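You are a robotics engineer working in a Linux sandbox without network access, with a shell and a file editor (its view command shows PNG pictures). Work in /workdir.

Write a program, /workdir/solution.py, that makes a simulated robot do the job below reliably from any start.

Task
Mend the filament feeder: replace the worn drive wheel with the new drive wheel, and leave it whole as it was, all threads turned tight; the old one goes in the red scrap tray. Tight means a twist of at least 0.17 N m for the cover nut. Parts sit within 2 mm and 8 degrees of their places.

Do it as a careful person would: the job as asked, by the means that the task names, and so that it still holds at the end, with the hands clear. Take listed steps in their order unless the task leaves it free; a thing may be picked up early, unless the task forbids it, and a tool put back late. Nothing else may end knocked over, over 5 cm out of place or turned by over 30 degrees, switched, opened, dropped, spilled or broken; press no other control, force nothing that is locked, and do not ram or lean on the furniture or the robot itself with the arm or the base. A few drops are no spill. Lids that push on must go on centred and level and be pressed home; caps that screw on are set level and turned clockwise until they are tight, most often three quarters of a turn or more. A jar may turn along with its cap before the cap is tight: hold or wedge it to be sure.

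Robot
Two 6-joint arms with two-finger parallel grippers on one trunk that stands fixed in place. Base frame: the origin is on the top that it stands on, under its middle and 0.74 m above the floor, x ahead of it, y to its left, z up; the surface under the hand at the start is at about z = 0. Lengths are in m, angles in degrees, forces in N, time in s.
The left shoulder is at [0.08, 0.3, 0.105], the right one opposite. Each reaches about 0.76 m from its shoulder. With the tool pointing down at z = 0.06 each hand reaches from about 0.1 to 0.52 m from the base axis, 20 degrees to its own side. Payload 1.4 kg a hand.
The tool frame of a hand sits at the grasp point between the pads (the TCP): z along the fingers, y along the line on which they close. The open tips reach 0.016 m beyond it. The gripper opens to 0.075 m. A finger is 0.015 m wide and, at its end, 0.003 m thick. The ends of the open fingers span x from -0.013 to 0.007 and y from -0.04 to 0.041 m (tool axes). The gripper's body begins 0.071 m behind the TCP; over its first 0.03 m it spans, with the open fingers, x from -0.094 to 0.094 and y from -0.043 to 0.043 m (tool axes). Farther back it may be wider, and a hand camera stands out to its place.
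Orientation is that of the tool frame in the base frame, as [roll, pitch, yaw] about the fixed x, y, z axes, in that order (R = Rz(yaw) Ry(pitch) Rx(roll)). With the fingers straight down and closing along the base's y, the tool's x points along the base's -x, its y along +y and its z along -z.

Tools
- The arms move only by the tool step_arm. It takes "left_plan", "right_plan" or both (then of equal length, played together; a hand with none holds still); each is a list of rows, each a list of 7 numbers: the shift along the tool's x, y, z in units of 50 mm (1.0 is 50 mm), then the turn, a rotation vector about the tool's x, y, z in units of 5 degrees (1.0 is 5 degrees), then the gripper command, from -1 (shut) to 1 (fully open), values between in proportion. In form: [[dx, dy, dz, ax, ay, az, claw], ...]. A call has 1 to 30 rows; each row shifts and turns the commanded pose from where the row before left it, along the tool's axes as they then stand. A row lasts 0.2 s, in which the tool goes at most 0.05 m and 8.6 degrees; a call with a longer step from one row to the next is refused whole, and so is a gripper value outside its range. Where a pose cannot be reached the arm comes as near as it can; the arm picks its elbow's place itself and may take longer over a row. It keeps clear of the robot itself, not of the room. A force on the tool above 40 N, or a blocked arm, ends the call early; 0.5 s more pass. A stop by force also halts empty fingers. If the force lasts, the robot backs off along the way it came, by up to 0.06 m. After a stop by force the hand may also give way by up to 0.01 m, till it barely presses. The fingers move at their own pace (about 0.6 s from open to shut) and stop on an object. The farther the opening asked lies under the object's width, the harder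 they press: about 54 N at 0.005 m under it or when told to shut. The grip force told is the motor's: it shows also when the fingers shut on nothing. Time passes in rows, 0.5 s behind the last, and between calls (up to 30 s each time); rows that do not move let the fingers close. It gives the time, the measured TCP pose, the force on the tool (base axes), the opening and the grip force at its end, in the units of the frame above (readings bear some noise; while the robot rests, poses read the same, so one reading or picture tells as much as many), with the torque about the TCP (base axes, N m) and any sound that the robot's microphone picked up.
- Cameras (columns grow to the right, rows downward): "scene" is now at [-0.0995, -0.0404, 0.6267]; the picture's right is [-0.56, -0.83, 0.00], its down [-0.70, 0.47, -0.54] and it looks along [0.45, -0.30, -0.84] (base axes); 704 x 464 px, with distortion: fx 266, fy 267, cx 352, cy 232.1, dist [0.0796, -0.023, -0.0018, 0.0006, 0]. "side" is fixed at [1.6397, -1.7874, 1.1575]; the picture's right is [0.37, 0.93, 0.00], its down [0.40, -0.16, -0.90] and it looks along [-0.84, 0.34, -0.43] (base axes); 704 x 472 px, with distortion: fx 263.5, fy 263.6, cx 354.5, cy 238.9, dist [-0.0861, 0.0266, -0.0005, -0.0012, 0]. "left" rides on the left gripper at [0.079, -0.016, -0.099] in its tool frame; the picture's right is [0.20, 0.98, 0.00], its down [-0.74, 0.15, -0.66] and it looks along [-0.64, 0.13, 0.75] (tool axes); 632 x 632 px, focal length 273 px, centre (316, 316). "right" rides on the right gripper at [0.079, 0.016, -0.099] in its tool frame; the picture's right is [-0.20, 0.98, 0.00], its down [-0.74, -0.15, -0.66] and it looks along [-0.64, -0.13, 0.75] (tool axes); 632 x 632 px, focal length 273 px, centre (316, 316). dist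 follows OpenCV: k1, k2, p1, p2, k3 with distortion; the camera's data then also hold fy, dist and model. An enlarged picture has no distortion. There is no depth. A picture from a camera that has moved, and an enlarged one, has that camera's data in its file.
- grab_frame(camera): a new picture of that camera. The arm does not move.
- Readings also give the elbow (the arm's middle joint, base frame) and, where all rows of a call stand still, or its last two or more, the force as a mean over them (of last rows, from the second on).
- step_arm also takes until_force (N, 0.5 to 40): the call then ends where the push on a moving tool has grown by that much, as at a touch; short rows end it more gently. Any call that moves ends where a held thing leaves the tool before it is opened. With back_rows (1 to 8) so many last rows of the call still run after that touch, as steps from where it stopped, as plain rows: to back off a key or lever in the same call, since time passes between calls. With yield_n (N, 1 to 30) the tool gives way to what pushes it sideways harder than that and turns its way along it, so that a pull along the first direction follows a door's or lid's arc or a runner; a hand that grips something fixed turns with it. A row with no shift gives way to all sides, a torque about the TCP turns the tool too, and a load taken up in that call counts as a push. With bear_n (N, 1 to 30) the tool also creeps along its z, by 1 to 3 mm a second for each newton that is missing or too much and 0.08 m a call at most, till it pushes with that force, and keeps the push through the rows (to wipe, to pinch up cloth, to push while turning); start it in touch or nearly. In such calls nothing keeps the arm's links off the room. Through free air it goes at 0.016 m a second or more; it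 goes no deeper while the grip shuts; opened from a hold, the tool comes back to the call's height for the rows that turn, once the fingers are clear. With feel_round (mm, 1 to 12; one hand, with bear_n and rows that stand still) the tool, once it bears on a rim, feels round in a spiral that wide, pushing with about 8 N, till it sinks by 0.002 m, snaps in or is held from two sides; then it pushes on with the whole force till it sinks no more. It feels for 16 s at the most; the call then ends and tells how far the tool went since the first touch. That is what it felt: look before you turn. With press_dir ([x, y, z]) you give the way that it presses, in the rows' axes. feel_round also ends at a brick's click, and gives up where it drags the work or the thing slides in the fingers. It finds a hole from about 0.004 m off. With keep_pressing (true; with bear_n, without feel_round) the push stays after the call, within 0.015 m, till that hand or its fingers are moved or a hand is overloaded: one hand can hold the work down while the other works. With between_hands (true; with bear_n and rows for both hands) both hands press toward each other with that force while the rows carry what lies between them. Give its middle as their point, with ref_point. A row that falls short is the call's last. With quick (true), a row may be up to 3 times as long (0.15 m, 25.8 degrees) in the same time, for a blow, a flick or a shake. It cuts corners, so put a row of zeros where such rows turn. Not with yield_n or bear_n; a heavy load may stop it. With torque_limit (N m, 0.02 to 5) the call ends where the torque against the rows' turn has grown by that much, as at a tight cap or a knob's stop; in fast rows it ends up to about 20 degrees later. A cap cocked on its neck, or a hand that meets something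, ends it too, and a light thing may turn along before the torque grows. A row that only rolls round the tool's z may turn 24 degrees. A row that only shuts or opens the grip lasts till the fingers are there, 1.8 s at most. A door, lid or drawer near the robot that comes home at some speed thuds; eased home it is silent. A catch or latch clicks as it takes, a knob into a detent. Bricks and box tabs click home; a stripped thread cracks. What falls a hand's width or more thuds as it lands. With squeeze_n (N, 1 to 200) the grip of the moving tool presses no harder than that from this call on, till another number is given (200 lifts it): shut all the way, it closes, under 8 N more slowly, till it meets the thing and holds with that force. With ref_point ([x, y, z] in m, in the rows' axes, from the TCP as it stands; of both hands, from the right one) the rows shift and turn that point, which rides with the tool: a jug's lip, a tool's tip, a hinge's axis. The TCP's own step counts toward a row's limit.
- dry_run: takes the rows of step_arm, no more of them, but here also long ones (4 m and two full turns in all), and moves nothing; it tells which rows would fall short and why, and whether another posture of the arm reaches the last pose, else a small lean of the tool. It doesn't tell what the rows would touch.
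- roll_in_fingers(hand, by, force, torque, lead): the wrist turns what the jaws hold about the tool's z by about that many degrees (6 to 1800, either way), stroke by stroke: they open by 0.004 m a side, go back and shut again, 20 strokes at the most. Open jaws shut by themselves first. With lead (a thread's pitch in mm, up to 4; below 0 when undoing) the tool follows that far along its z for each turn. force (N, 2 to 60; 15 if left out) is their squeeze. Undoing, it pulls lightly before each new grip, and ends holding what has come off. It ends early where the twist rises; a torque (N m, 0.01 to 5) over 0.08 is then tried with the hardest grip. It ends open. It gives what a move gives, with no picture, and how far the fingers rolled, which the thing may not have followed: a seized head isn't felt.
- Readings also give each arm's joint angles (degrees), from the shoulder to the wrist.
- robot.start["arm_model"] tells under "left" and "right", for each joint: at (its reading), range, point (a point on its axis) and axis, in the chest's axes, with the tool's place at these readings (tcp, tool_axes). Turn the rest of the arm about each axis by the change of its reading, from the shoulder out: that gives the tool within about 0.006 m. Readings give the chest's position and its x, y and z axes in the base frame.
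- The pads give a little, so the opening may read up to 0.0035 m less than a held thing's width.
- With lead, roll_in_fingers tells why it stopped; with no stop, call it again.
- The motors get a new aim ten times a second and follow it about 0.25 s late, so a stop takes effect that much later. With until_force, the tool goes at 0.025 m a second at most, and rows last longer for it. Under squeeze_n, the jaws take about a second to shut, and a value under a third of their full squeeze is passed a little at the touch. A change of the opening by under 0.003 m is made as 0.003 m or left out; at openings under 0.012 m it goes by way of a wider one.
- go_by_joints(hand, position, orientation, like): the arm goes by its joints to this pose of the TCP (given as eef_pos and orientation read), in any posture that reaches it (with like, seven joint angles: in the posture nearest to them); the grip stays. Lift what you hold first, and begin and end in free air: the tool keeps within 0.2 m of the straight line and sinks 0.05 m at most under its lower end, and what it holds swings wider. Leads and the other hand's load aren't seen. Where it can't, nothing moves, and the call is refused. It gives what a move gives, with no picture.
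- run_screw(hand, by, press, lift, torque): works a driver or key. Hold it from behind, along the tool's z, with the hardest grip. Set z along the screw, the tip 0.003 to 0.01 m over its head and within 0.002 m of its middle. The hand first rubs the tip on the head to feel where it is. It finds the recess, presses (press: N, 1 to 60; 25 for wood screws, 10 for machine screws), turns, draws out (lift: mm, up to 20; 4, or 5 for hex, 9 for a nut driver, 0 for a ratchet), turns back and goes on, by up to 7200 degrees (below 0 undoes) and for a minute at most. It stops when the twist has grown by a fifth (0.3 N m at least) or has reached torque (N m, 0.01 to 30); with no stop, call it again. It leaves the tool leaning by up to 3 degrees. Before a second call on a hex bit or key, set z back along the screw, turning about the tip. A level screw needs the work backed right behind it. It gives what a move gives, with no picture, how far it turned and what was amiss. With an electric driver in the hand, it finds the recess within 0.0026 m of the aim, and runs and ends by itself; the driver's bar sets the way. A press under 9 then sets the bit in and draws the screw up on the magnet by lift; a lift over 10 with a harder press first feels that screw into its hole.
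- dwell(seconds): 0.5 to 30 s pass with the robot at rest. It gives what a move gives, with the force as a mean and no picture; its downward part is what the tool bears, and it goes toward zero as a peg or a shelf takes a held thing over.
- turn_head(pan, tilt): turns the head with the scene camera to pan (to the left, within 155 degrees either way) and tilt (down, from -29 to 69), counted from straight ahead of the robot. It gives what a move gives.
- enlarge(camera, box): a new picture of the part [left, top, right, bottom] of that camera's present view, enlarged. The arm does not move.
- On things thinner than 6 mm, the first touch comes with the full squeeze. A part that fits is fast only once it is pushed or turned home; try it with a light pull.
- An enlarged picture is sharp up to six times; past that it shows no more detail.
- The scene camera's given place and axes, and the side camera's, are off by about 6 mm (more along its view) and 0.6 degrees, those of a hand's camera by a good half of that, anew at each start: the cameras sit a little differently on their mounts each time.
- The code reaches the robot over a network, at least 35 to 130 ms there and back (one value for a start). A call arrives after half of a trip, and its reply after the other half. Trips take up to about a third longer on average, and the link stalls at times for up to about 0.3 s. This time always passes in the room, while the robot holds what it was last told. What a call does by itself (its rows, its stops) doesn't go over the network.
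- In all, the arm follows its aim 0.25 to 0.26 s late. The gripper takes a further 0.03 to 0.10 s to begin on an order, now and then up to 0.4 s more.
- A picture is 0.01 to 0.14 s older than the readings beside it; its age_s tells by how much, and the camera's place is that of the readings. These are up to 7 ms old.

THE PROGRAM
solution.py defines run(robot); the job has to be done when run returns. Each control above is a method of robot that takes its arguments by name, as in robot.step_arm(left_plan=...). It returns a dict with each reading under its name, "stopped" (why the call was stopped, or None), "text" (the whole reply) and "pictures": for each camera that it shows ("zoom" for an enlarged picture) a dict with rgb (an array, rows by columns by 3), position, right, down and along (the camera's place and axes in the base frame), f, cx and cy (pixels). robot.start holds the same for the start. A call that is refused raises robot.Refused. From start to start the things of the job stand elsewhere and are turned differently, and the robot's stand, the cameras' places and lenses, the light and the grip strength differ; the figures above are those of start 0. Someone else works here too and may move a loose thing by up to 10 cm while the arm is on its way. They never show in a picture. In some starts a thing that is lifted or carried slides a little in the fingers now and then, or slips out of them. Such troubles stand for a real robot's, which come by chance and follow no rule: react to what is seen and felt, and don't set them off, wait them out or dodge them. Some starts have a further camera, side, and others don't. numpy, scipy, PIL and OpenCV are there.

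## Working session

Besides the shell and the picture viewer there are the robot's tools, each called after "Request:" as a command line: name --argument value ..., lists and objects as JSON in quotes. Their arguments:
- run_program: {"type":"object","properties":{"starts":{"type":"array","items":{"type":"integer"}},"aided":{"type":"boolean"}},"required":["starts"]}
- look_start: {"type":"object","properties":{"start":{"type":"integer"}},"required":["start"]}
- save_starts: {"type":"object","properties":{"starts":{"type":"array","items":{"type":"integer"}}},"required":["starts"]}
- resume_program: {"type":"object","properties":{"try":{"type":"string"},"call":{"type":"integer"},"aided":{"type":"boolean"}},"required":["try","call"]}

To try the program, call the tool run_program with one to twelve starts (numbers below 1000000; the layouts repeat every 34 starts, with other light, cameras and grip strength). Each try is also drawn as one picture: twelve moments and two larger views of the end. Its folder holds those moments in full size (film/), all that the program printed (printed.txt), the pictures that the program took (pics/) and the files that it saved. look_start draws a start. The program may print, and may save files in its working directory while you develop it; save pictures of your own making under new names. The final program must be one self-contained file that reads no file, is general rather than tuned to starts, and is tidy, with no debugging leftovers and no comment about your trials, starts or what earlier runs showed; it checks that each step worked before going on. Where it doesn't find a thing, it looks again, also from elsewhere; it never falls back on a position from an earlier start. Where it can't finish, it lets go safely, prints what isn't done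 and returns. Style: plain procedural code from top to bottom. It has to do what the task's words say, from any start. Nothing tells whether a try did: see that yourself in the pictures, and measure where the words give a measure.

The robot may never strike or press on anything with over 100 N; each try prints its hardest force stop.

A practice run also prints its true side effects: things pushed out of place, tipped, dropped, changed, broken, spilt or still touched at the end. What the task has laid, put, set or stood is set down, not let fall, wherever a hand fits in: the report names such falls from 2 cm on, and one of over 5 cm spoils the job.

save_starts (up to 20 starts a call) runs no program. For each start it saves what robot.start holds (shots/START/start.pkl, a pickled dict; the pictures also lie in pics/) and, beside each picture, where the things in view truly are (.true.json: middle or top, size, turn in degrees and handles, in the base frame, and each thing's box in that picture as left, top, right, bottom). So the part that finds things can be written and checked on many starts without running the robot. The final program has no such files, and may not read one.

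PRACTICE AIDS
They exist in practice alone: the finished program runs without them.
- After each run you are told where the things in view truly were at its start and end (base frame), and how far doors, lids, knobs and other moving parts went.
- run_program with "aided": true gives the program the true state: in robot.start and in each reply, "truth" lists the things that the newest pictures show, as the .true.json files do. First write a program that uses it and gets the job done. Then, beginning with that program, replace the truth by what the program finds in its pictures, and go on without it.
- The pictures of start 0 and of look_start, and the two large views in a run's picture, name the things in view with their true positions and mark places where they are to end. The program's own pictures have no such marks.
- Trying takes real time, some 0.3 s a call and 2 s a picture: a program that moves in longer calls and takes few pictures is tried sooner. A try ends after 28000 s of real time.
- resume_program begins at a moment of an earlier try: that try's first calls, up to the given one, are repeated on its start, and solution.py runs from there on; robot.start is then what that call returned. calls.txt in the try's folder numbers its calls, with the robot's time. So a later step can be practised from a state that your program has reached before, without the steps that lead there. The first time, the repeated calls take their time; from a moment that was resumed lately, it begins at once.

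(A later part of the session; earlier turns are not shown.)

```bash
cd /workdir && cat scene.py see.py plan.py
```

```text
def grid(xs, ys, zs):
    return np.array(list(itertools.product(xs, ys, zs)), float)
def ground(p, uv, z):
    """The points at the height z that these pixels look at."""
    C = inv(p['view'])
    ray = np.c_[(np.asarray(uv) + .5 - (p['cx'], p['cy'])) / p['f'], np.ones(len(uv))] @ C[:3, :3].T
    return C[:3, 3] + ray * (z - C[2, 3]) / np.minimum(ray[:, 2:], -1e-3)
def sample(p, image, X, outside=0.0):
    u, v = np.moveaxis(np.rint(pixels(p, carry(p['view'], X))).astype(int), -1, 0)
    i, j = np.clip(v, 0, image.shape[0] - 1), np.clip(u, 0, image.shape[1] - 1)
    return np.where((i == v) & (j == u) & (p['hidden'][i, j] == 0), image[i, j], outside)
def shade(p, colour):
    if colour not in p:
        p[colour] = likeness(p['soft'], colour)
    return p[colour]
def tint_of(p, X):
    """Gains for red, green and blue that give the bench top, seen at most of these points, its own colour."""
    rgb = np.array([sample(p, p['soft'][..., k], X, np.nan) for k in range(3)]).T + 2
    tint = np.log(BENCH) - np.nanmedian(np.log(rgb / rgb.mean(1)[:, None]), 0)
    return np.exp(np.clip(np.nan_to_num(tint - tint.mean()), -.2, .2)).astype(np.float32)
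BENCH = (118, 135, 147)
def match(p, marks, yaws):
    """The pose on the bench at which a thing's marks, as (colour, points), best show their colours."""
    colour, (key, *_) = marks[0]
    uv = np.argwhere((shade(p, colour) > .4) & (p['hidden'] == 0))[:, ::-1]
    spots = ground(p, uv, key[2])
    spots = np.unique(np.rint(spots[np.hypot(spots[:, 0], spots[:, 1]) < 900] / (4, 4, 1)), axis=0) * (4, 4, 1)
    best = 0, None
    for yaw in yaws if len(spots) else ():
        R = turn([0, 0, yaw])
        origins, score = spots - R @ key, np.ones(len(spots))
        for colour, X in marks:
            score *= sample(p, shade(p, colour), origins[:, None] + X @ R.T, .4).mean(1)
            origins, score = origins[score > best[0]], score[score > best[0]]
        if len(score):
            best = score.max(), frame(R, origins[score.argmax()])
    return best[1], best[0] ** (1 / len(marks))
def border(hx, hy, z):
    return np.vstack([grid(np.linspace(-.8, .8, 7) * hx, (-hy, hy), [z]), grid((-hx, hx), np.linspace(-.8, .8, 5) * hy, [z])])
EASEL = frame(turn([62, 0, 0]))
FEEDER_MARKS = [('blue', grid((0, -8, 8), (0, -8, 8), [97])), ('orange', grid((-42, -32, -22, 22, 32, 42), (-17, 17), [79])),
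                ('grey', border(70, 50, 7)), ('bench', border(90, 70, 0))]
TRAY_MARKS = [('red', np.vstack([grid([0], [0], [3]), border(50, 32, 3)])), ('red', border(71, 51, 30)), ('bench', border(92, 72, 18))]
LEAFLET_MARKS = [('vivid', carry(EASEL, [(45, 92, 0), (-55, 78, 0), (145, 70, 0), (-150, 220, 0), (-55, 210, 0), (145, 222, 0)])),
                 ('paper', carry(EASEL, grid((-160, -70, 20, 70), (128, 255), [0]))),
                 ('paper', carry(EASEL, grid((-200, -120, 10, 50, 90, 130, 170, 200), [16], [0]))), ('bench', grid(range(-200, 201, 40), [-14], [0]))]
def part(name, kind, width, height, seat, entry, bite, lobes, model):
    """A part's frame stands in the middle of its underside; bite is how far the fingers reach down over it on the feeder."""
    body = slab(58, 22, 9, 0, 9) if kind == 'cover' else drum(width / 2 + .3, 0, height, n=16)
    return SimpleNamespace(name=name, kind=kind, width=width, height=height, seat=flat(*seat), entry=entry, bite=bite, lobes=lobes,
                           model=model, body=body, middle=np.array([0, 0, height / 2]), state='fitted', pose=None, grasp=None)
def list_parts():
    nut = [(rim(3.35, 12), 'any'), (rim(11.9, 11.7, 18, .6), 'any'), (drum(12, 3, 12), None), (rim(12, .3, 18, .6), 'any')]
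    knob = [(drum(13, 2, 15), None), (rim(16.7, 15, 8, 1.8), 'blue'), (drum(16.7, 6, 15), None), (rim(16.7, .6, 8, 1.8), 'blue')]
    S.knob = part('feed knob', 'knob', 32, 16, (0, 0, 81), 91, 13, 8, knob)
    S.nuts = [part('cover nut', 'nut', 24, 12, (x, 0, 79), 86.3, 9.5, 18, nut) for x in (-46, 46)]
    S.cover = part('cover', 'cover', 44, 9, (0, 0, 70), 91, 8.5, 0, [(slab(58, 22.1, 9, 0, 9, 1), 'orange')])
    S.bearing = part('bearing', 'bearing', 28, 9, (0, 0, 60), 91, 7.5, 0, [(rim(6.4, 9), 'any'), (rim(11.2, 9), 'blue'), (drum(14, 0, 9, .6), 'any')])
    S.worn = part('worn wheel', 'wheel', 30, 18, (0, 0, 42), 91, 10, 0, [(rim(4.35, 18), 'any'), (drum(15, 0, 18, .6), 'any')])
    S.new = part('new wheel', 'wheel', 30, 18, (0, 0, 42), 91, 7, 0, [(rim(4.35, 18), 'any'), (drum(15, 0, 18, .6), 'brass')])
    S.new.state = 'lost'
    S.parts = [S.knob, *S.nuts, S.cover, S.bearing, S.worn, S.new]
PINS = [drum(4, 42, 91, n=8)] + [drum(r, 42, z, at=(x, 0), n=8) for x in (-46, 46) for r, z in ((3, 86.3), (5.3, 70))]
GEAR = [slab(24, 9, 0, 42, 53, at=(40, -21)), slab(4, 9, 0, 42, 56, at=(15, -27)), slab(4, 9, 0, 42, 56, at=(15, 27)),
        slab(6, 26, 0, 42, 50, at=(27, 0)), drum(10, 42, 58, at=(26.5, 0), n=8)]
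FRAME = [(X, None) for X in PINS + GEAR] + [(slab(58, 31.15, 8, 40.6, 42.1, .7), 'red'), (slab(24, 24, 0, 7, 36), None), (slab(75, 55, .5, 2.4, 7.2, .5), 'grey')]
WHOLE, WIDE, NEAR, CLOSE = (0, 0, 632, 632), (86, 0, 546, 460), (146, 50, 486, 390), (216, 180, 416, 380)
def tool_of(reply, hand):
    return frame(Rot.from_euler('xyz', reply[hand + '_orientation'], degrees=True).as_matrix(), np.array(reply[hand + '_eef_pos']) * 1000)
def pose_of(part):
    return hand_pose() @ part.grasp if part is S.held else S.feeder @ part.seat if part.state == 'fitted' else part.pose
def picture(camera, box):
    reply = S.robot.enlarge(camera=camera, box=[int(v) for v in box])
    p = soften(dict(reply['pictures']['zoom']))
    p['hidden'] = np.zeros(p['rgb'].shape[:2], np.uint8)
    if camera == 'scene':
        p['view'] = inv(S.scene_shift @ camera_pose(p))
        cube = grid((-1, 1), (-1, 1), (-1, 1))
        for hand in ('left', 'right'):
            tool = tool_of(reply, hand)
            shoulder, elbow, wrist = S.shoulders[hand], np.array(reply[hand + '_elbow']) * 1000, carry(tool, (-44, 0, -240))
            for a, b in ((shoulder * (1, 1, 0), shoulder), (shoulder, elbow), (elbow + (0, 0, 50), wrist), (wrist, carry(tool, (-35, 0, -90)))):
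                paint(p['hidden'], p, carry(inv(camera_pose(p)), np.vstack([a + 36 * cube, b + 36 * cube])), 0)
            for X in fingers(reply[hand + '_grip_width'] * 1000):
                paint(p['hidden'], p, carry(inv(camera_pose(p)) @ tool, X), p['f'] / 100)
        around = grid(range(100, 400, 10), range(-250, 250, 10), [0])
    else:
        p['view'], p['width'] = S.mount @ inv(hand_pose()), S.width
        for X in fingers(S.width):
            paint(p['hidden'], p, carry(S.mount, X), p['f'] / 110)
        around = carry(S.feeder, np.vstack([border(90 + d, 70 + d, 0) for d in range(0, 80, 10)]))
    if camera not in S.tint:
        S.tint[camera] = tint_of(p, around)
    p['soft'] *= S.tint[camera]
    return p
def snap(box):
    return picture(S.hand, box)
def overview():
    height, width = S.start['pictures']['scene']['rgb'].shape[:2]
    return picture('scene', (0, 0, width, height))
def see_feeder(p, rough=False, learn=False):
    """Fits the feeder's outline, which tells where the hand truly is."""
    bodies = [(carry(inv(S.feeder) @ pose_of(q), q.body), None) for q in S.parts if q is S.held or q.state != 'lost' and q is not S.cover]
    if S.cover is not S.held and S.cover.state != 'lost':
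        bodies.append((carry(inv(S.feeder) @ pose_of(S.cover), S.cover.model[0][0]), 'orange' if S.cover.state == 'fitted' else None))
    bodies += FRAME
    guess = T = S.mount @ inv(hand_pose()) @ S.feeder
    loose = np.array([10, 10, 8, 3.5, 3.5, 4]) if rough else np.array([2, 2, 2, .5, .5, .6])
    for reach in (70, 40, 16) if rough else (20,):
        T = search(p, T, bodies, p['hidden'], HEART, loose, reach)
    T, info = fit(p, guess, bodies, p['hidden'], HEART, loose, (6, 4, 3), T)
    good = info['share'] > .65 and info['count'] > 60
    if good:
        if learn:
            S.views.append((S.q, T, info['H']))
            calibrate()
        take_up_play(T, info['H'])
        p['view'] = S.mount @ inv(hand_pose())
    log('feeder', info['share'], info['count'], info.get('x'), 'play', S.play)
    return good
def see_part(p, part, guess, loose, hidden=None):
    """The part's pose near a guess, and the share of its outline that is seen there."""
    hidden = p['hidden'] if hidden is None else hidden
    guess, loose = p['view'] @ guess, np.array(loose, float)
    if part.kind != 'cover':
        loose[5] = 45 / part.lobes if part.lobes else .01
    best = guess, dict(share=0, count=0)
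    for phase in np.array([0, 1, -1, 2, -2]) * 72 / part.lobes if part.lobes else [0]:
        start = T = guess @ flat(0, 0, 0, phase)
        reach = int(3 * max(*loose[:3], loose[5] * (part.kind == 'cover')) * p['f'] / max(guess[2, 3], 50)) + 4
        for reach in (min(reach, 160), 24) if reach > 36 else (reach,):
            T = search(p, T, part.model, hidden, part.middle, loose, reach)
        T, info = fit(p, start, part.model, hidden, part.middle, loose, (5, 4, 3), T)
        if info['count'] > 25 and info['share'] > best[1]['share']:
            best = T, info
    log('see', part.name, best[1]['share'], best[1]['count'], best[1].get('x'))
    return inv(p['view']) @ best[0], best[1]['share']
def see_held():
    """Measures how the part sits in the fingers."""
    part = S.held
    p = snap(NEAR if part.kind == 'cover' else CLOSE)
    for loose, least in (((.8, .8, .8, 1.2, 1.2, 1), .8), ((3, 3, 3, 6, 6, 1), .6)):
        pose, share = see_part(p, part, pose_of(part), loose)
        if share > least:
            part.grasp = inv(hand_pose()) @ pose
            break
    log('held', carry(part.grasp, part.middle), np.degrees(part.grasp[:2, 2]), S.width)
    return p
CRUISE = 122.0
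def block(T, X):
    low, high = np.min(X, 0), np.max(X, 0)
    return inv(T @ frame(t=(low + high) / 2)), (high - low) / 2
def obstacles(but=None):
    out = [block(S.feeder, X) for X in PINS + GEAR + [slab(75, 55, 0, 0, 7.3), slab(58, 31, 0, 7, 42)]]
    out += [block(pose_of(q), q.body) for q in S.parts if q is not but and q is not S.held and q.state != 'lost']
    if S.tray is not None:
        out += [block(S.tray, [(x * 75, y * 55, 0), (x * 68 - y * 75, y * 48 - x * 55, 30), (x * 68 + y * 75, y * 48 + x * 55, 30)])
                for x, y in ((1, 0), (-1, 0), (0, 1), (0, -1))]
    if S.leaflet is not None:
        out.append(block(S.leaflet @ EASEL, [(-235, -20, -170), (235, 310, 12)]))
    out += [block(flat(*at[:2]), X) for at in S.shoulders.values() for X in (slab(45, 45, 0, 0, 140), slab(38, 102, 0, 0, 12))]
    out.append(block(flat(*POLE), slab(32, 32, 0, 0, 600)))
    out.append(block(tool_of(S.start, 'left' if S.hand == 'right' else 'right'), slab(110, 70, 0, -300, 25)))
    return out
POLE = (35, 0)
def distance(X, blocks):
    """How far each point lies outside the nearest block."""
    out = np.full(X.shape[:-1], 1e3)
    for T, half in blocks:
        d = np.abs(carry(T, X)) - half
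        out = np.minimum(out, np.linalg.norm(np.maximum(d, 0), axis=-1) + np.minimum(d.max(-1), 0))
    return out
def envelope(opening):
    """Points on the outside of the fingers, the gripper's body, the camera and the wrist."""
    out = [(x, side * (opening / 2 + y), z) for z in (16, 10, 4, -3, -12, -22, -33, -44, -55, -66) for side in (1, -1)
           for x in np.linspace(-7 - (16 - z) * .9, 6.5, 5) for y in (0, np.interp(-z, (-16, 13, 66), (3, 8, 30)))]
    out += [(x, y, z) for x in range(-94, 95, 47) for y in (-45, 0, 45) for z in (-71, -101, -125)]
    out += [(x - 44, y, z) for x, y, z in drum(45, -260, -160, n=8)]
    return np.array(out, float)
def clearance(T, X, blocks):
    """The room round these points of the tool on a straight way down to the pose T."""
    return distance(carry(T, X) + np.array([0, 12, 30, 60])[:, None, None] * (0, 0, 1), blocks).min()
def strain(T):
    """Zero for a pose that the arm takes with ease, large for one that it cannot take."""
    q = posture(T)
    miss = np.abs(gap(hand_pose(q), T)).max()
    margin = np.minimum(q - S.range[:, 0], S.range[:, 1] - q)
    return 10 * miss + 20 * max(0, 6 - margin[[0, 1, 4, 5]].min()) + max(0, 25 - margin[2]) + abs(q[5]) / 60
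def go_over(goal):
    """Up to a safe height, across by the clearest of a few ways, and down to the goal."""
    here = hand_pose()
    way = gap(here, goal)
    if np.linalg.norm(way[:2]) < 4 and np.linalg.norm(way[3:]) < 5:
        return travel(goal)
    a, b = (raised(T, max(0, CRUISE - T[2, 3])) for T in (here, goal))
    X, blocks, ways = envelope(S.width), obstacles(), []
    inward = (a[:3, 3] + b[:3, 3]) / 2 * (0, 0, 1) + S.feeder[:3, 3]
    for between in ([], [frame(b[:3, :3], a[:3, 3])], [frame(a[:3, :3], b[:3, 3])], [frame(a[:3, :3], inward), frame(b[:3, :3], inward)]):
        stops = [a, *between, b]
        poses = [frame(hand_pose(q)[:3, :3], t) for A, B in zip(stops, stops[1:])
                 for q, t in zip(np.linspace(posture(A), posture(B), 12), np.linspace(A[:3, 3], B[:3, 3], 12))]
        ways.append((min(distance(np.array([carry(T, X[X[:, 2] < -20]) for T in poses]), blocks).min(), 25) - len(between), stops))
    stops = max(ways, key=lambda w: w[0])[1]
    travel(stops[0], stops[0], *stops[1:], b, goal)
def tilt_of(T):
    return np.degrees(np.arccos(np.clip(T[2, 2], -1, 1)))
def grasp_for(part, pose, opening, blocks, step=10):
    """The best hand pose for a part that stands upright, and its cost."""
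    yaws = (0, 180) if part.kind == 'cover' else range(0, 360, step)
    X, options = envelope(opening), []
    middle = carry(pose, part.middle)
    for lean in (0, 12, -12, 24, -24):
        for yaw in yaws:
            T = upright(middle, yaw_of(pose) + yaw) @ frame(turn([0, lean, 0]))
            T = T @ frame(t=(0, 0, (carry(T, X)[:, 2].min() - middle[2] + part.height * .44) / -T[2, 2]))
            room = clearance(T, X, blocks)
            options.append((abs(lean) / 2 + max(0, 20 - room) * .4 + max(0, 6 - room) * 4, T))
    best = 1e9, None
    for cost, T in sorted(options, key=lambda o: o[0]):
        if cost < best[0]:
            best = min(best, (cost + strain(T), T), key=lambda o: o[0])
    return best[1], best[0]
def free_spot(part):
    """A bare place on the bench near the feeder where the hand has room, as a pose of the part."""
    p = overview()
    blocks = obstacles(part)
    known = [carry(S.feeder, slab(90, 70, 0, 0, 0))] + [at + slab(38, 100, 0, 0, 0) for at in S.shoulders.values()]
    known += [carry(T, X) for T, X in ((S.tray, slab(75, 55, 0, 0, 0)), (S.leaflet, slab(200, 0, 0, 0, 0))) if T is not None]
    bench = cv2.convexHull(np.vstack(known)[:, :2].astype(np.float32))
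    patch = grid(range(-66, 67, 11), range(-30, 31, 10), [0]) if part.kind == 'cover' else grid(range(-24, 25, 8), range(-24, 25, 8), [0])
    options = []
    for spot in carry(S.feeder, grid(range(-264, 265, 12), range(-264, 265, 12), [0])):
        off_bench = max(0, 25 - cv2.pointPolygonTest(bench, (float(spot[0]), float(spot[1])), True))
        reach = np.linalg.norm((spot - S.shoulders[S.hand])[:2])
        if off_bench < 60 and 160 < reach < 430 and all(np.linalg.norm(spot - other) > 30 for other in S.taken):
            for yaw in (0, 45, 90, 135) if part.kind == 'cover' else [0]:
                options.append((np.linalg.norm(spot - pose_of(part)[:3, 3] * (1, 1, 0)) / 10 + off_bench + max(0, abs(reach - 290) - 70) / 5,
                                flat(*spot, yaw_of(S.feeder) + yaw)))
    patches = np.array([carry(T, patch) for _, T in options])
    costs = np.array([c for c, _ in options]) + 120 * (1 - sample(p, shade(p, 'bench'), patches, .85).mean(1))
    costs += 1.5 * np.maximum(0, 22 - distance(patches + (0, 0, 3), blocks).min(1))
    best = 1e9, None
    for k in np.argsort(costs)[:60]:
        if costs[k] < best[0] - 2:
            best = min(best, (costs[k] + grasp_for(part, options[k][1], part.width + 16, blocks, 30)[1], options[k][1]), key=lambda o: o[0])
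    log('spot', part.name, best[0], carry(inv(S.feeder), best[1][:3, 3]))
    return best[1]
```

```bash
cd /workdir && cat harness.py exp.py dw.py shot.py lg.py dv.py mont.py; ls runs
```

```text
import pickle, os, time as _time
np.set_printoptions(suppress=True, linewidth=220, precision=2)
DEV = SimpleNamespace(n=0, log=[])
def log(*a):
    with open('dev.txt', 'a') as f:
        print(f'[{DEV.n}]', *[round(float(x), 2) if isinstance(x, (float, np.floating)) else x for x in a], file=f)
def _state():
    return {k: v for k, v in vars(S).items() if k not in ('robot', 'start', 'reply')}
class Spy:
    def __init__(s, robot): s.r = robot; s.start = robot.start; s.Refused = robot.Refused
    def __getattr__(s, name):
        def f(**kw):
            with open('states.pks', 'ab') as fh: pickle.dump((DEV.n, _state()), fh)
            DEV.n += 1
            try: r = getattr(s.r, name)(**kw)
            except s.r.Refused as e:
                log('REFUSED', name, e); raise
            d = {k: v for k, v in r.items() if k != 'pictures'}
            d.update(n=DEV.n, name=name, kw=kw)
            for c, p in (r.get('pictures') or {}).items():
                d['cam'] = {k: v for k, v in p.items() if k != 'rgb'}; d['file'] = f'c{DEV.n:03d}.png'; cv2.imwrite(d['file'], p['rgb'][..., ::-1], [cv2.IMWRITE_PNG_COMPRESSION, 1])
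                d['S'] = {k: v for k, v in _state().items() if k not in ('views', 'finger_views', 'free')}
            with open('log.pks', 'ab') as fh: pickle.dump(d, fh)
            if r.get('stopped'): log('STOPPED', name, r['stopped'])
            extra = [l for l in r.get('text', '').split('\n') if not l.startswith(('time:', 'stops so far', 'stopped in', 'left_', 'right_', 'chest', 'head pan', 'left joints allow', 'right joints allow')) and 'it has an f' not in l and l]
            if extra and name not in ('enlarge', 'grab_frame'): log('TEXT', name, extra)
            return r
        return f
def checkpoint(tag):
    with open('states.pks', 'ab') as fh: pickle.dump((DEV.n, _state()), fh)
    log('CHECKPOINT', tag)
def restore(robot, path, call=None):
    if call is None:
        DEV.n, d = pickle.load(open(path, 'rb'))
    else:
        with open(f'/workdir/runs/{path}/states.pks', 'rb') as fh:
            while True:
                DEV.n, d = pickle.load(fh)
                if DEV.n == call: break
    vars(S).update(d); S.robot = Spy(robot)
    if S.hand + '_eef_pos' in robot.start: note(robot.start)
def truth(*names):
    F = S.trueF
    out = []
    for t in S.robot.grab_frame(camera=S.hand).get('truth', []):
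        if 'centre' in t and any(n in t['name'] for n in names):
            out.append((t['name'], carry(inv(F), np.array(t['centre']) * 1e3).round(1).tolist(), round(wrap(t['yaw'] - yaw_of(F))), t['tilt']))
    log('TRUTH', out)
def rel():
    T = inv(S.feeder) @ hand_pose()
    return f"tip {carry(T,[0,0,10])} lean {np.degrees(T[:2,2])} yaw {yaw_of(T):.1f} w {S.width:.1f} F {S.force} M {S.torque} lead {S.lead} j6 {S.q[5]:.0f}"
def at(x, y, z, yaw):
    return S.feeder @ upright((x, y, z), yaw)
def fyaw(): return yaw_of(inv(S.feeder) @ hand_pose())
def inhand(name):
    for t in S.robot.grab_frame(camera=S.hand).get('truth', []):
        if 'centre' in t and name in t['name']:
            c = carry(inv(hand_pose()) @ S.feeder @ inv(S.trueF), np.array(t['centre']) * 1e3)
            if np.linalg.norm(c) < 150: log('INHAND', t['name'], c, round(wrap(t['yaw'] - yaw_of(hand_pose()))), t['tilt'], 'w', S.width, 'grip', S.reply[S.hand + '_gripper_force'], 't', S.reply['time'])
def run(robot):
    restore(robot, '017_start8', 346)
    w = carry(inv(S.trueF), (176, -183, 0))
    for x, y, h, d, yaw, name in ((w[0], w[1], 18, 30, -20, 'new'), (-67, -96.7, 16, 32, -10, 'knob'), (-127.1, -22.4, 12, 24, -45, 'nut'), (-128.7, 31.5, 12, 24, 30, 'nut'), (1.5, -86.3, 9, 28, 30, 'bearing'), (-4.7, 97.9, 9, 44, 0, 'feeder cover')):
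        S.opening = d + 14
        travel(at(x, y, 125, yaw)); travel(at(x, y, h + 24, yaw)); settle(at(x, y, h + 24, yaw), (1, 2, .6, 1.5)); snap(NEAR if d > 40 else CLOSE); log(name, rel())
        travel(at(x, y, 18, yaw), pace=5); settle(at(x, y, 18, yaw), (1, .7, .6, 1.5)); snap(NEAR if d > 40 else CLOSE); log(rel())
        grip(0); log(rel())
        travel(at(x, y, 60, yaw)); snap(NEAR if d > 40 else CLOSE); inhand(name)
        travel(at(x, y, 24, yaw)); settle(at(x, y, 24, yaw), (2, 1.5, .6, 1.5)); travel(at(x, y, 16, yaw), pace=3); grip(d + 14)
        travel(at(x, y, 125, yaw))
    checkpoint('x')
import os
os.chdir('/workdir')
exec(open('vis.py').read()+'\n'+open('arm.py').read()+'\n'+open('scene.py').read())
from lg import load
from mont import mont
def log(*a): print(*a)
_L={}
def pic(run,n):
    if run not in _L: _L[run]=load(run)
    e=[e for e in _L[run] if e['n']==n][0]
    vars(S).update(e['S'])
    p=dict(e['cam']); p['rgb']=cv2.imread(e['dir']+'/'+e['file'])[...,::-1].copy(); soften(p); p['e']=e
    p['q'], p['view'], p['width'] = S.q, S.mount @ inv(hand_pose()), S.width
    p['hidden'] = np.zeros(p['rgb'].shape[:2], np.uint8)
    for X in fingers(S.width): paint(p['hidden'], p, carry(S.mount, X), p['f'] / 110)
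    return p
def ring(r,z,at=(0,0),n=40):
    a=np.arange(n)*2*np.pi/n
    return np.c_[at[0]+r*np.cos(a),at[1]+r*np.sin(a),np.full(n,z)]
def crop(p,T,centre,half,pts,k=5):
    c=pixels(p,carry(T,centre)); x0,y0=(c-half).round().astype(int)
    im=cv2.warpAffine(p['rgb'][...,::-1].copy(),np.array([[k,0,-x0*k+(k-1)/2],[0,k,-y0*k+(k-1)/2]],float),(2*half*k,2*half*k),flags=cv2.INTER_CUBIC)
    for X in pts:
        for u in (pixels(p,carry(T,X))-(x0,y0))*k+(k-1)/2: cv2.circle(im,tuple(int(round(v)) for v in u),1,(0,255,0),-1)
    return im
def sheet(ims,cols,w,out='v/a.png'):
    ims=[cv2.resize(i,(w,w*i.shape[0]//i.shape[1]),interpolation=cv2.INTER_AREA) for i in ims]
    h=max(i.shape[0] for i in ims); ims=[np.pad(i,((0,h-i.shape[0]),(0,0),(0,0))) for i in ims]
    ims+= [np.zeros_like(ims[0])]*(-len(ims)%cols)
    cv2.imwrite(out,np.vstack([np.hstack(ims[i:i+cols]) for i in range(0,len(ims),cols)]))
exec(open('dw.py').read())
import pickle, json
def shot(n):
    s=pickle.load(open(f'shots/{n}/start.pkl','rb')); p=dict(s['pictures']['scene'])
    K=np.array([[p['f'],0,p['cx']-.5],[0,p['fy'],p['cy']-.5],[0,0,1]]); N=K.copy(); N[1,1]=p['f']
    p['rgb']=cv2.undistort(p['rgb'],K,p['dist'],None,N); soften(p); p['hidden']=np.zeros(p['rgb'].shape[:2],np.uint8); p['view']=inv(camera_pose(p))
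    tr=json.load(open(f'shots/{n}/pics/000_scene.true.json'))
    tr=tr if isinstance(tr,list) else tr['things']
    return s,p,{t['name']:flat(t['centre'][0]*1e3,t['centre'][1]*1e3,0,t['yaw']) for t in tr if 'centre' in t}
import pickle, sys, numpy as np
np.set_printoptions(suppress=True, linewidth=220, precision=2)
def load(run):
    import glob
    d = glob.glob(f'/workdir/runs/{int(run):03d}_*')[0] if str(run).isdigit() else run
    out=[]
    with open(d+'/log.pks','rb') as f:
        while True:
            try: e=pickle.load(f); e['dir']=d; out.append(e)
            except EOFError: break
    return out
if __name__=='__main__':
    L=load(sys.argv[1]); a=int(sys.argv[2]) if len(sys.argv)>2 else 0; b=int(sys.argv[3]) if len(sys.argv)>3 else 10**9
    for e in L:
        if a<=e['n']<=b:
            kw=dict(e['kw']); h='left' if 'left_plan' in kw or kw.get('hand')=='left' or kw.get('camera')=='left' else 'right'
            pl=kw.pop(h+'_plan',None)
            s=''
            if pl is not None:
                pl=np.array(pl); s=f"rows {len(pl)} d {pl[:,:3].sum(0)*50} r {pl[:,3:6].sum(0)*5} g {(pl[-1,6]+1)*37.5:.0f}"
            if h+'_eef_pos' in e:
                print(e['n'],e['name'],kw,s,'| t',e['time'],'p',np.array(e[h+'_eef_pos'])*1e3,'q',np.array(e[h+'_joint angles'])[[0,1,3,4,5,6]],'w',round(e[h+'_grip_width']*1e3,1),'F',e[h+'_contact_force'],'M',e[h+'_wrist_torque'],e.get('stopped') or '')
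            else: print(e['n'],e['name'],kw)
from vis import *
import pickle
from mont import mont
np.set_printoptions(suppress=True,linewidth=200,precision=2)
def load(run):
    L=pickle.load(open(run+'/log.pkl','rb'));out=[]
    for n,d in enumerate(L):
        if 'cam' in d and 'file' in d:
            p=dict(d['cam']);p['rgb']=cv2.imread(run+'/'+d['file'])[...,::-1].copy();soften(p)
            h=min(('left','right'),key=lambda h:np.linalg.norm(p['position']-d[h+'_eef_pos']))
            p['tool']=frame(Rot.from_euler('xyz',d[h+'_orientation'],degrees=True).as_matrix(),np.array(d[h+'_eef_pos'])*1e3)
            p['C']=camera_pose(p);p['w']=d[h+'_grip_width']*1e3;p['d']=d;p['n']=n;p['h']=h;p['tag']=d['tag']
            out.append(p)
    return L,out
def fmask(p,grow=3.5):
    m=np.zeros(p['rgb'].shape[:2],np.uint8)
    for X in fingers(p['w']): paint(m,p,carry(inv(p['C'])@p['tool'],X),grow*p['f']/130)
    return m
def draw(p,T,bodies,hid,info=None,im=None):
    if im is None:
        im=p['rgb'][...,::-1].copy()
        cs,_=cv2.findContours(hid,cv2.RETR_LIST,cv2.CHAIN_APPROX_NONE);cv2.drawContours(im,cs,-1,(255,0,255),1)
    for P,n,c,b in visible(p,T,bodies,hid):
        for u in pixels(p,P).round().astype(int): im[u[1],u[0]]=(0,255,0)
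    if info is not None and 'uv' in info:
        for u,g in zip(info['uv'].round().astype(int),info['good']):
            if not g: cv2.circle(im,tuple(int(x) for x in u),1,(0,255,255),-1)
    return im
def hull_dist(p,X,uv):
    h=pixels(p,X);i=cv2.convexHull(h.astype(np.float32),returnPoints=False)[:,0];a=h[i];s=np.roll(a,-1,0)-a
    l=np.linalg.norm(s,axis=1);k=l>1e-2;a=a[k];n=np.c_[s[k,1],-s[k,0]]/l[k,None];n*=np.sign(np.sum(n*(a-a.mean(0)),1))[:,None]
    return (uv@n.T-np.sum(n*a,1)).max(1)
def shape_cal(views,make,par,free,centre,loose,iters=6,reaches=(6,4,3),sig=2.0):
    # views: dicts with p,T,hid
    names=list(free);par0=dict(par)
    for it in range(iters):
        B=make(par);Bs=[make(dict(par,**{k:par[k]+.02})) for k in names]
        H=np.eye(len(names))/sig**2;g=np.array([par[k]-par0[k] for k in names])/sig**2;sh=[];al=[]
        for v in views:
            p=v['p'];T,info=fit(p,v['T'],B,v['hid'],centre,loose,reaches);v['T']=T;v['info']=info
            if not info['count']: continue
            sh.append(info['share'])
            def res(B,T): return np.hstack([hull_dist(p,carry(T,B[b][0]),info['uv'][info['body']==b]) for b in np.unique(info['body'])])
            r=res(B,T);w=np.minimum(info['score'],.5)/(1+(r/1.2)**2)**2;al.append(r)
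            Js=np.array([(res(b,T)-r)/.02 for b in Bs]).T
            Jp=np.array([(res(B,T@frame(turn(d[3:]),d[:3]))-r)/.01 for d in np.eye(6)*.01]).T
            A=Jp.T@(Jp*w[:,None])+np.eye(6)*1e-3;Bm=Js.T@(Jp*w[:,None])
            H+=Js.T@(Js*w[:,None])-Bm@inv(A)@Bm.T;g+=Js.T@(w*r)-Bm@inv(A)@(Jp.T@(w*r))
        d=-np.linalg.solve(H,g)
        for k,x in zip(names,d): par[k]+=x
        print(it,np.mean(sh).round(3),np.min(sh).round(2),np.median(np.abs(np.hstack(al))).round(3),{k:round(float(par[k]),2) for k in names} if it in(0,iters-1) else '')
    print('sd',dict(zip(names,np.sqrt(np.diag(inv(H))).round(2).tolist())))
    return par
def truthF(L):
    t=[t for t in L[0]['truth'] if t['name']=='feeder cover'][0]
    return flat(t['centre'][0]*1e3,t['centre'][1]*1e3,0,t['yaw'])
import sys,cv2,numpy as np
def mont(files,out,cols=3,w=None):
    ims=[cv2.imread(f) if isinstance(f,str) else f for f in files]
    if w: ims=[cv2.resize(i,(w,int(i.shape[0]*w/i.shape[1])),interpolation=cv2.INTER_AREA if w<i.shape[1] else cv2.INTER_CUBIC) for i in ims]
    H=max(i.shape[0] for i in ims);W=max(i.shape[1] for i in ims)
    rows=(len(ims)+cols-1)//cols
    M=np.zeros((rows*H,cols*W,3),np.uint8)
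    for k,i in enumerate(ims):
        M[k//cols*H:k//cols*H+i.shape[0],k%cols*W:k%cols*W+i.shape[1]]=i
    cv2.imwrite(out,M)
if __name__=='__main__':
    mont(sys.argv[4:],sys.argv[1],int(sys.argv[2]),int(sys.argv[3]))
003_start3
003_start8
004_start10
005_start0
006_start14
006_start8
007_start8
008_start27
009_start26
009_start27
009_start60
009_start8
010_start14
011_start8
012_start8
013_start8
014_start8
015_start8
016_start8
017_start8
018_start8
```

```bash
cd /workdir && sed -n 150,209p arm_old.py; ls runs/017_start8 runs/014_start8 | head -60; ls runs/014_start8/*.py runs/016_start8/*.py runs/017_start8/*.py runs/018_start8/*.py 2>/dev/null
```

```text
    T, info = fit(p, S.mount0, bodies, clear, eye, MOUNT, (5, 3, 3), T)
    if info['share'] > .85:
        S.finger_views.append(info)
        S.mount = T
    return info
def play_motion(q):
    T, J = chain(q + S.bias)
    J[:3] += np.radians(np.cross(J[3:].T, carry(S.feeder, HEART) - T[:3, 3])).T
    return np.kron(np.eye(2), S.feeder[:3, :3].T) @ J
def calibrate():
    """Joint offsets, the camera's seat and the feeder's place that best explain all views so far."""
    eye = inv(S.mount0)[:3, 3]
    weights = []
    for q, T, H in S.views:
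        J = play_motion(q) * PLAY
        weights.append(inv(np.linalg.cholesky(inv(H / 4 + 1e-4 * np.eye(6)) + J @ J.T)))
    def misfit(x):
        mount, feeder = shifted(S.mount0, eye, x[6:12]), S.feeder0 @ flat(*x[12:])
        out = [x / np.r_[[2] * 6, MOUNT, 10, 10, 1, 3]]
        out += [np.linalg.cholesky(v['H'] + 1e-6 * np.eye(6)).T @ (x[6:12] - v['x']) / np.sqrt(len(S.finger_views)) for v in S.finger_views]
        for (q, T, _), W in zip(S.views, weights):
            D = inv(mount @ inv(chain(q + x[:6])[0]) @ feeder) @ T
            out.append(W @ np.r_[carry(D, HEART) - HEART, turn_of(D)])
        return np.hstack(out)
    for _ in range(3):
        r = misfit(S.fitted)
        J = np.array([(misfit(S.fitted + d) - r) / .01 for d in .01 * np.eye(16)]).T
        S.fitted = S.fitted - np.linalg.lstsq(J, r, rcond=None)[0]
    x = S.fitted
    S.bias, S.mount, S.feeder, S.play = x[:6], shifted(S.mount0, eye, x[6:12]), S.feeder0 @ flat(*x[12:]), np.zeros(6)
def take_up_play(T, H):
    S.play = np.zeros(6)
    D = inv(S.mount @ inv(hand_pose()) @ S.feeder) @ T
    J = play_motion(S.q)
    S.play = -np.linalg.solve(J.T @ H @ J + np.diag(.5 / PLAY ** 2), J.T @ H @ np.r_[carry(D, HEART) - HEART, turn_of(D)])
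def see_feeder(p, bodies, rough=False, learn=False):
    guess = S.mount @ inv(hand_pose()) @ S.feeder
    loose = np.array([10, 10, 8, 3.5, 3.5, 4]) if rough else np.array([2, 2, 2, .5, .5, .6])
    T = guess
    for reach in (70, 40, 16) if rough else (20,):
        T = search(p, T, bodies, p['hidden'], HEART, loose, reach)
    T, info = fit(p, guess, bodies, p['hidden'], HEART, loose, (6, 4, 3), T)
    if info['share'] > .7:
        if learn:
            S.views.append((S.q, T, info['H']))
            calibrate()
        take_up_play(T, info['H'])
    log('feeder', round(info['share'], 2), info['count'], info['x'], 'play', S.play)
    return info['share'] > .7
def spin(point, by, rise=0.0, **how):
    """Turns the upright tool about a point; above zero is clockwise, seen from above."""
    n, yaw = int(abs(by) / 40) + 1, yaw_of(hand_pose())
    return travel(*[upright(np.add(point, (0, 0, rise * w)), yaw - by * w) for w in np.arange(1, n + 1) / n], **how)
def room_to_turn(point, way, limit=110):
    """How far the upright tool can turn about a point, clockwise (way 1) or back (way -1)."""
    yaw = yaw_of(hand_pose())
    for by in range(0, 300, 5):
        if -posture(upright(point, yaw - way * (by + 5)))[5] * way * S.axes[5, 2] > limit:
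            break
    return by
runs/014_start8:
c118.png
c128.png
c130.png
c132.png
c133.png
c141.png
c142.png
c145.png
c218.png
c228.png
c230.png
c232.png
c233.png
c240.png
c241.png
c244.png
c246.png
c248.png
c251.png
c254.png
c255.png
c264.png
c265.png
c268.png
c270.png
c272.png
c274.png
c276.png
calls.txt
dev.txt
film
film.png
log.pks
pics
printed.txt
solution.py
states.pks

runs/017_start8:
c272.png
c273.png
c276.png
c280.png
c281.png
c291.png
c293.png
c294.png
c302.png
c303.png
c306.png
c311.png
c312.png
c318.png
c320.png
c321.png
c329.png
c330.png
c333.png
c334.png
runs/014_start8/solution.py
runs/016_start8/solution.py
runs/017_start8/solution.py
runs/018_start8/solution.py
```

```bash
cd /workdir && for r in 011 012 013 014 017; do echo "=== $r"; awk '/^def inhand|^def fyaw|^def rel\(/{f=1} f' runs/${r}_start8/solution.py | tail -n +4 | head -90; done
```

```text
=== 011
def at(x, y, z, yaw):
    return S.feeder @ upright((x, y, z), yaw)
def run(robot):
    S.robot = Spy(robot); S.start = robot.start
    t = [t for t in robot.start['truth'] if t['name'] == 'feeder cover'][0]
    S.trueF = S.feeder = S.feeder0 = flat(t['centre'][0] * 1e3, t['centre'][1] * 1e3, 0, t['yaw'])
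    take_arm('left' if t['centre'][1] > 0 else 'right')
    S.views, S.finger_views, S.fitted = [], [], np.zeros(16)
    T = hand_pose(); T[2, 3] = 140; travel(T)
    log(see_fingers(snap(NEAR))['share'])
    for k, yaw in enumerate((-70, 0, -150)):
        travel(at(0, 0, 138, yaw))
        p = snap(WIDE if k == 0 else NEAR)
        see_feeder(p, WHOLE, True, True); log(S.fitted, rel())
    S.opening = 46
    travel(at(0, 0, 120, -110)); see_feeder(snap(NEAR), WHOLE, False, True); log(rel())
    log(settle(at(0, 0, 118, -110), (.7, 1.5, .6, 1.5)), rel())
    travel(at(0, 0, 99, -110), pace=6); log(rel())
    log(settle(at(0, 0, 99, -110), (.7, 1, .6, 1.5)), rel())
    see_feeder(snap(NEAR), WHOLE); log(rel())
    checkpoint('knob')
    grip(0); log(rel()); snap(CLOSE)
    for k in range(6):
        send([posture(flat(0, 0, 5) @ hand_pose(S.q + S.lead))] * 2); log(rel())
    truth('knob'); see_feeder(snap(NEAR), WHOLE)
    travel(at(-70, -95, 120, -110)); travel(at(-70, -95, 25, -110)); log(settle(at(-70, -95, 24, -110), (2, 1.5, .6, 1.5)), rel())
    travel(at(-70, -95, 16, -110), pace=3); log(rel())
    grip(46); travel(at(-70, -95, 60, -110)); snap(CLOSE); truth('knob')
    S.opening = 36
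    travel(at(-70, -95, 120, -110), at(-46, 0, 120, -70)); see_feeder(snap(NEAR), WHOLE, False, True); snap((150,180,350,380))
    log(settle(at(-46, 0, 112, -70), (.7, 1.5, .6, 1.5)), rel())
    travel(at(-46, 0, 97.5, -70), pace=6); log(rel())
    log(settle(at(-46, 0, 97.5, -70), (.6, .8, .6, 1.5)), rel())
    see_feeder(snap(NEAR), WHOLE); log(rel())
    checkpoint('nut')
    r = note(S.robot.roll_in_fingers(hand=S.hand, by=-1800, force=40, lead=-1.5)); S.lead = np.zeros(6); log(r['time'], rel())
    truth('nut'); snap(CLOSE)
    checkpoint('nut2')
=== 012
def at(x, y, z, yaw):
    return S.feeder @ upright((x, y, z), yaw)
def fyaw(): return yaw_of(inv(S.feeder) @ hand_pose())
def push(dz, **how): return send([posture(flat(0, 0, dz) @ hand_pose(S.q + S.lead))] * 2, **how)
def unscrew(x):
    for k in range(14):
        S.opening = 34
        spin(105 - S.q[5])
        log(settle(at(x, 0, 97.5 + k * .5, fyaw()), (.8, 1, .8, 5)), rel())
        S.opening = 0
        spin(-210); log('turned', S.reply['time'], rel()); truth('nut')
        z = hand_pose()[2, 3]
        push(10); log('pulled', rel())
        if hand_pose()[2, 3] > z + 3: break
        push(-10)
    snap(CLOSE)
    travel(at(x, 0, 125, fyaw())); snap(CLOSE); truth('nut')
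def park(x, y, z, yaw, o):
    travel(at(x, y, 125, yaw)); travel(at(x, y, z + 6, yaw)); log(settle(at(x, y, z + 6, yaw), (2, 1.5, .6, 1.5)), rel())
    travel(at(x, y, z - 2, yaw), pace=3); log(rel())
    grip(o); travel(at(x, y, 60, yaw)); snap(CLOSE); truth('nut', 'cover', 'bearing', 'worn'); travel(at(x, y, 125, yaw))
def run(robot):
    restore(robot, '/workdir/runs/011_start8/state_nut.pkl')
    unscrew(-46); park(-30, -100, 18.5, -180, 34)
    travel(at(46, 0, 115, -180)); see_feeder(snap(NEAR), WHOLE); settle(at(46, 0, 112, -180), (.7, 1.5, .6, 1.5)); travel(at(46, 0, 98, -180), pace=6)
    unscrew(46); park(10, -160, 18.5, -180, 34)
    S.opening = 58
    for yaw in (-90, -130, -180):
        travel(at(0, 0, 120, yaw)); see_feeder(snap(NEAR), WHOLE, False, True)
    settle(at(0, 0, 112, -180), (.7, 1.5, .6, 1.5)); travel(at(0, 0, 86, -180), pace=6); see_feeder(snap(NEAR), WHOLE)
    settle(at(0, 0, 85, -180), (.7, 1, .5, .8))
    checkpoint('cover')
    grip(0); log(rel())
    travel(at(0, 0, 115, -180), pace=4); log(rel()); truth('cover'); snap(NEAR)
    park(0, 100, 16.5, -180, 58)
    S.opening = 75
    for yaw in (-180, -135, -90, -45, 0):
        travel(at(0, 0, 120, yaw)); see_feeder(snap(NEAR), FRAME)
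    checkpoint('open')
=== 013
def at(x, y, z, yaw):
    return S.feeder @ upright((x, y, z), yaw)
def fyaw(): return yaw_of(inv(S.feeder) @ hand_pose())
def push(dz, **how): return send([posture(flat(0, 0, dz) @ hand_pose(S.q + S.lead))] * 2, **how)
def unscrew(x):
    z = 97.5
    for k in range(24):
        P = carry(S.feeder, (x, 0, z))
        grip(38)
        spin(P, room_to_turn(P, 1)); log('back', rel())
        log(settle(at(x, 0, z, fyaw()), (.8, 1, .8, 5)), rel())
        grip(0); log('shut', rel())
        by = room_to_turn(P, -1)
        spin(P, -by, by / 360); log('turned', by, S.reply['time'], rel()); truth('nut'); z += by / 360
        h = hand_pose()[2, 3]
        push(10); log('pulled', rel())
        if hand_pose()[2, 3] > h + 3: break
        push(-10)
    snap(CLOSE)
    travel(at(x, 0, 125, fyaw())); snap(CLOSE); truth('nut')
def park(x, y, z, yaw, o):
    travel(at(x, y, 125, yaw)); travel(at(x, y, z + 6, yaw)); log(settle(at(x, y, z + 6, yaw), (2, 1.5, .6, 1.5)), rel())
    travel(at(x, y, z - 2, yaw), pace=3); log(rel())
    grip(o); travel(at(x, y, 60, yaw)); snap(CLOSE); truth('nut', 'cover', 'bearing', 'worn'); travel(at(x, y, 125, yaw))
def run(robot):
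    restore(robot, '/workdir/runs/011_start8/state_nut.pkl')
    unscrew(-46); park(-30, -100, 18.5, -180, 34)
    travel(at(46, 0, 115, -180)); see_feeder(snap(NEAR), WHOLE); settle(at(46, 0, 112, -180), (.7, 1.5, .6, 1.5)); travel(at(46, 0, 98, -180), pace=6)
    unscrew(46); park(10, -160, 18.5, -180, 34)
    S.opening = 58
    for yaw in (-90, -130, -180):
        travel(at(0, 0, 120, yaw)); see_feeder(snap(NEAR), WHOLE, False, True)
    settle(at(0, 0, 112, -180), (.7, 1.5, .6, 1.5)); travel(at(0, 0, 86, -180), pace=6); see_feeder(snap(NEAR), WHOLE)
    settle(at(0, 0, 85, -180), (.7, 1, .5, .8))
    checkpoint('cover')
    grip(0); log(rel())
    travel(at(0, 0, 115, -180), pace=4); log(rel()); truth('cover'); snap(NEAR)
    park(0, 100, 16.5, -180, 58)
    S.opening = 75
    for yaw in (-180, -135, -90, -45, 0):
        travel(at(0, 0, 120, yaw)); see_feeder(snap(NEAR), FRAME)
    checkpoint('open')
=== 014
def at(x, y, z, yaw):
    return S.feeder @ upright((x, y, z), yaw)
def fyaw(): return yaw_of(inv(S.feeder) @ hand_pose())
def unscrew(x):
    z = 97.5; total = 0
    for k in range(14):
        P = carry(S.feeder, (x, 0, z))
        grip(36)
        spin(P, room_to_turn(P, 1))
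        log(settle(at(x, 0, z, fyaw()), (1.2, 1.2, 1, 5)), rel())
        grip(0)
        by = room_to_turn(P, -1)
        rise = min(by / 360, 103.5 - z)
        spin(P, -by, rise); total += by; log('turned', total, S.reply['time'], rel()); z += rise
        if total < 1900: continue
        truth('nut')
        h = hand_pose()[2, 3]
        travel(flat(0, 0, 8) @ hand_pose(), pace=4); log('pulled', rel())
        if hand_pose()[2, 3] > h + 4: break
        travel(at(x, 0, z, fyaw()))
    snap(CLOSE)
    travel(at(x, 0, 125, fyaw())); snap(CLOSE); truth('nut')
def park(x, y, z, yaw, o):
    travel(at(x, y, 125, yaw)); travel(at(x, y, z + 6, yaw)); log(settle(at(x, y, z + 6, yaw), (2, 1.5, .6, 1.5)), rel())
    travel(at(x, y, z - 2, yaw), pace=3); log(rel())
    grip(o); travel(at(x, y, 60, yaw)); snap(CLOSE); truth('nut', 'cover', 'bearing', 'worn'); travel(at(x, y, 125, yaw))
def run(robot):
    restore(robot, '/workdir/runs/011_start8/state_nut.pkl')
    unscrew(-46); checkpoint('nut1 off'); park(-130, -20, 18.5, -60, 34)
    travel(at(46, 0, 115, -180)); see_feeder(snap(NEAR), WHOLE); settle(at(46, 0, 112, -180), (.7, 1.5, .6, 1.5)); travel(at(46, 0, 98, -180), pace=6)
    unscrew(46); park(-130, 30, 18.5, -60, 34)
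    S.opening = 58
    for yaw in (-90, -130, -180):
        travel(at(0, 0, 120, yaw)); see_feeder(snap(NEAR), WHOLE, False, True)
    settle(at(0, 0, 112, -180), (.7, 1.5, .6, 1.5)); travel(at(0, 0, 86, -180), pace=6); see_feeder(snap(NEAR), WHOLE)
    settle(at(0, 0, 85, -180), (.7, 1, .5, .8))
    checkpoint('cover')
    grip(0); log(rel())
    travel(at(0, 0, 115, -180), pace=4); log(rel()); truth('cover'); snap(NEAR)
    park(0, 100, 16.5, -180, 58)
    S.opening = 75
    for yaw in (-180, -135, -90, -45, 0):
        travel(at(0, 0, 120, yaw)); see_feeder(snap(NEAR), FRAME)
    checkpoint('open')
=== 017
def at(x, y, z, yaw):
    return S.feeder @ upright((x, y, z), yaw)
def fyaw(): return yaw_of(inv(S.feeder) @ hand_pose())
def inhand(name):
    for t in S.robot.grab_frame(camera=S.hand).get('truth', []):
        if 'centre' in t and name in t['name']:
            c = carry(inv(hand_pose()) @ S.feeder @ inv(S.trueF), np.array(t['centre']) * 1e3)
            if np.linalg.norm(c) < 150: log('INHAND', t['name'], c, round(wrap(t['yaw'] - yaw_of(hand_pose()))), t['tilt'], 'w', S.width, 'grip', S.reply[S.hand + '_gripper_force'], 't', S.reply['time'])
def park(x, y, z, yaw, o):
    travel(at(x, y, 125, yaw)); travel(at(x, y, z + 6, yaw)); log(settle(at(x, y, z + 6, yaw), (2, 1.5, .6, 1.5)), rel())
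    travel(at(x, y, z - 2, yaw), pace=3); log(rel())
    grip(o); travel(at(x, y, 60, yaw)); snap(CLOSE); truth('cover', 'bearing', 'worn'); travel(at(x, y, 125, yaw))
def take(z, o, yaw, name):
    S.opening = o
    travel(at(0, 0, 115, yaw)); see_feeder(snap(NEAR), FRAME)
    settle(at(0, 0, 112, yaw), (.7, 1.5, .6, 1.5)); travel(at(0, 0, z + 12, yaw), pace=6); see_feeder(snap(NEAR), FRAME); snap(CLOSE)
    settle(at(0, 0, z + 12, yaw), (.7, 1.5, .6, 1.5)); travel(at(0, 0, z, yaw), pace=4)
    log(settle(at(0, 0, z, yaw), (.7, 1, .5, .8)), rel())
    grip(0, squeeze_n=20); log(rel()); inhand(name)
    travel(at(0, 0, 120, yaw), pace=4); log(rel()); inhand(name); snap(CLOSE)
def run(robot):
    restore(robot, '016_start8', 268)
    travel(at(0, 100, 14.5, -180), pace=3); log(rel())
    grip(58); travel(at(0, 100, 60, -180)); snap(NEAR); truth('feeder cover'); travel(at(0, 100, 125, -180))
    take(76.5, 40, -180, 'bearing'); park(0, -85, 16.5, -180, 40)
    checkpoint('bearing off')
    take(65, 40, -180, 'worn'); checkpoint('wheel held')
    park(215, 35, 28, -180, 40)
    S.opening = 75
    for yaw in (-180, -135, -90, -45, 0):
        travel(at(0, 0, 112, yaw)); see_feeder(snap(NEAR), FRAME); snap(CLOSE)
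    checkpoint('open')
```

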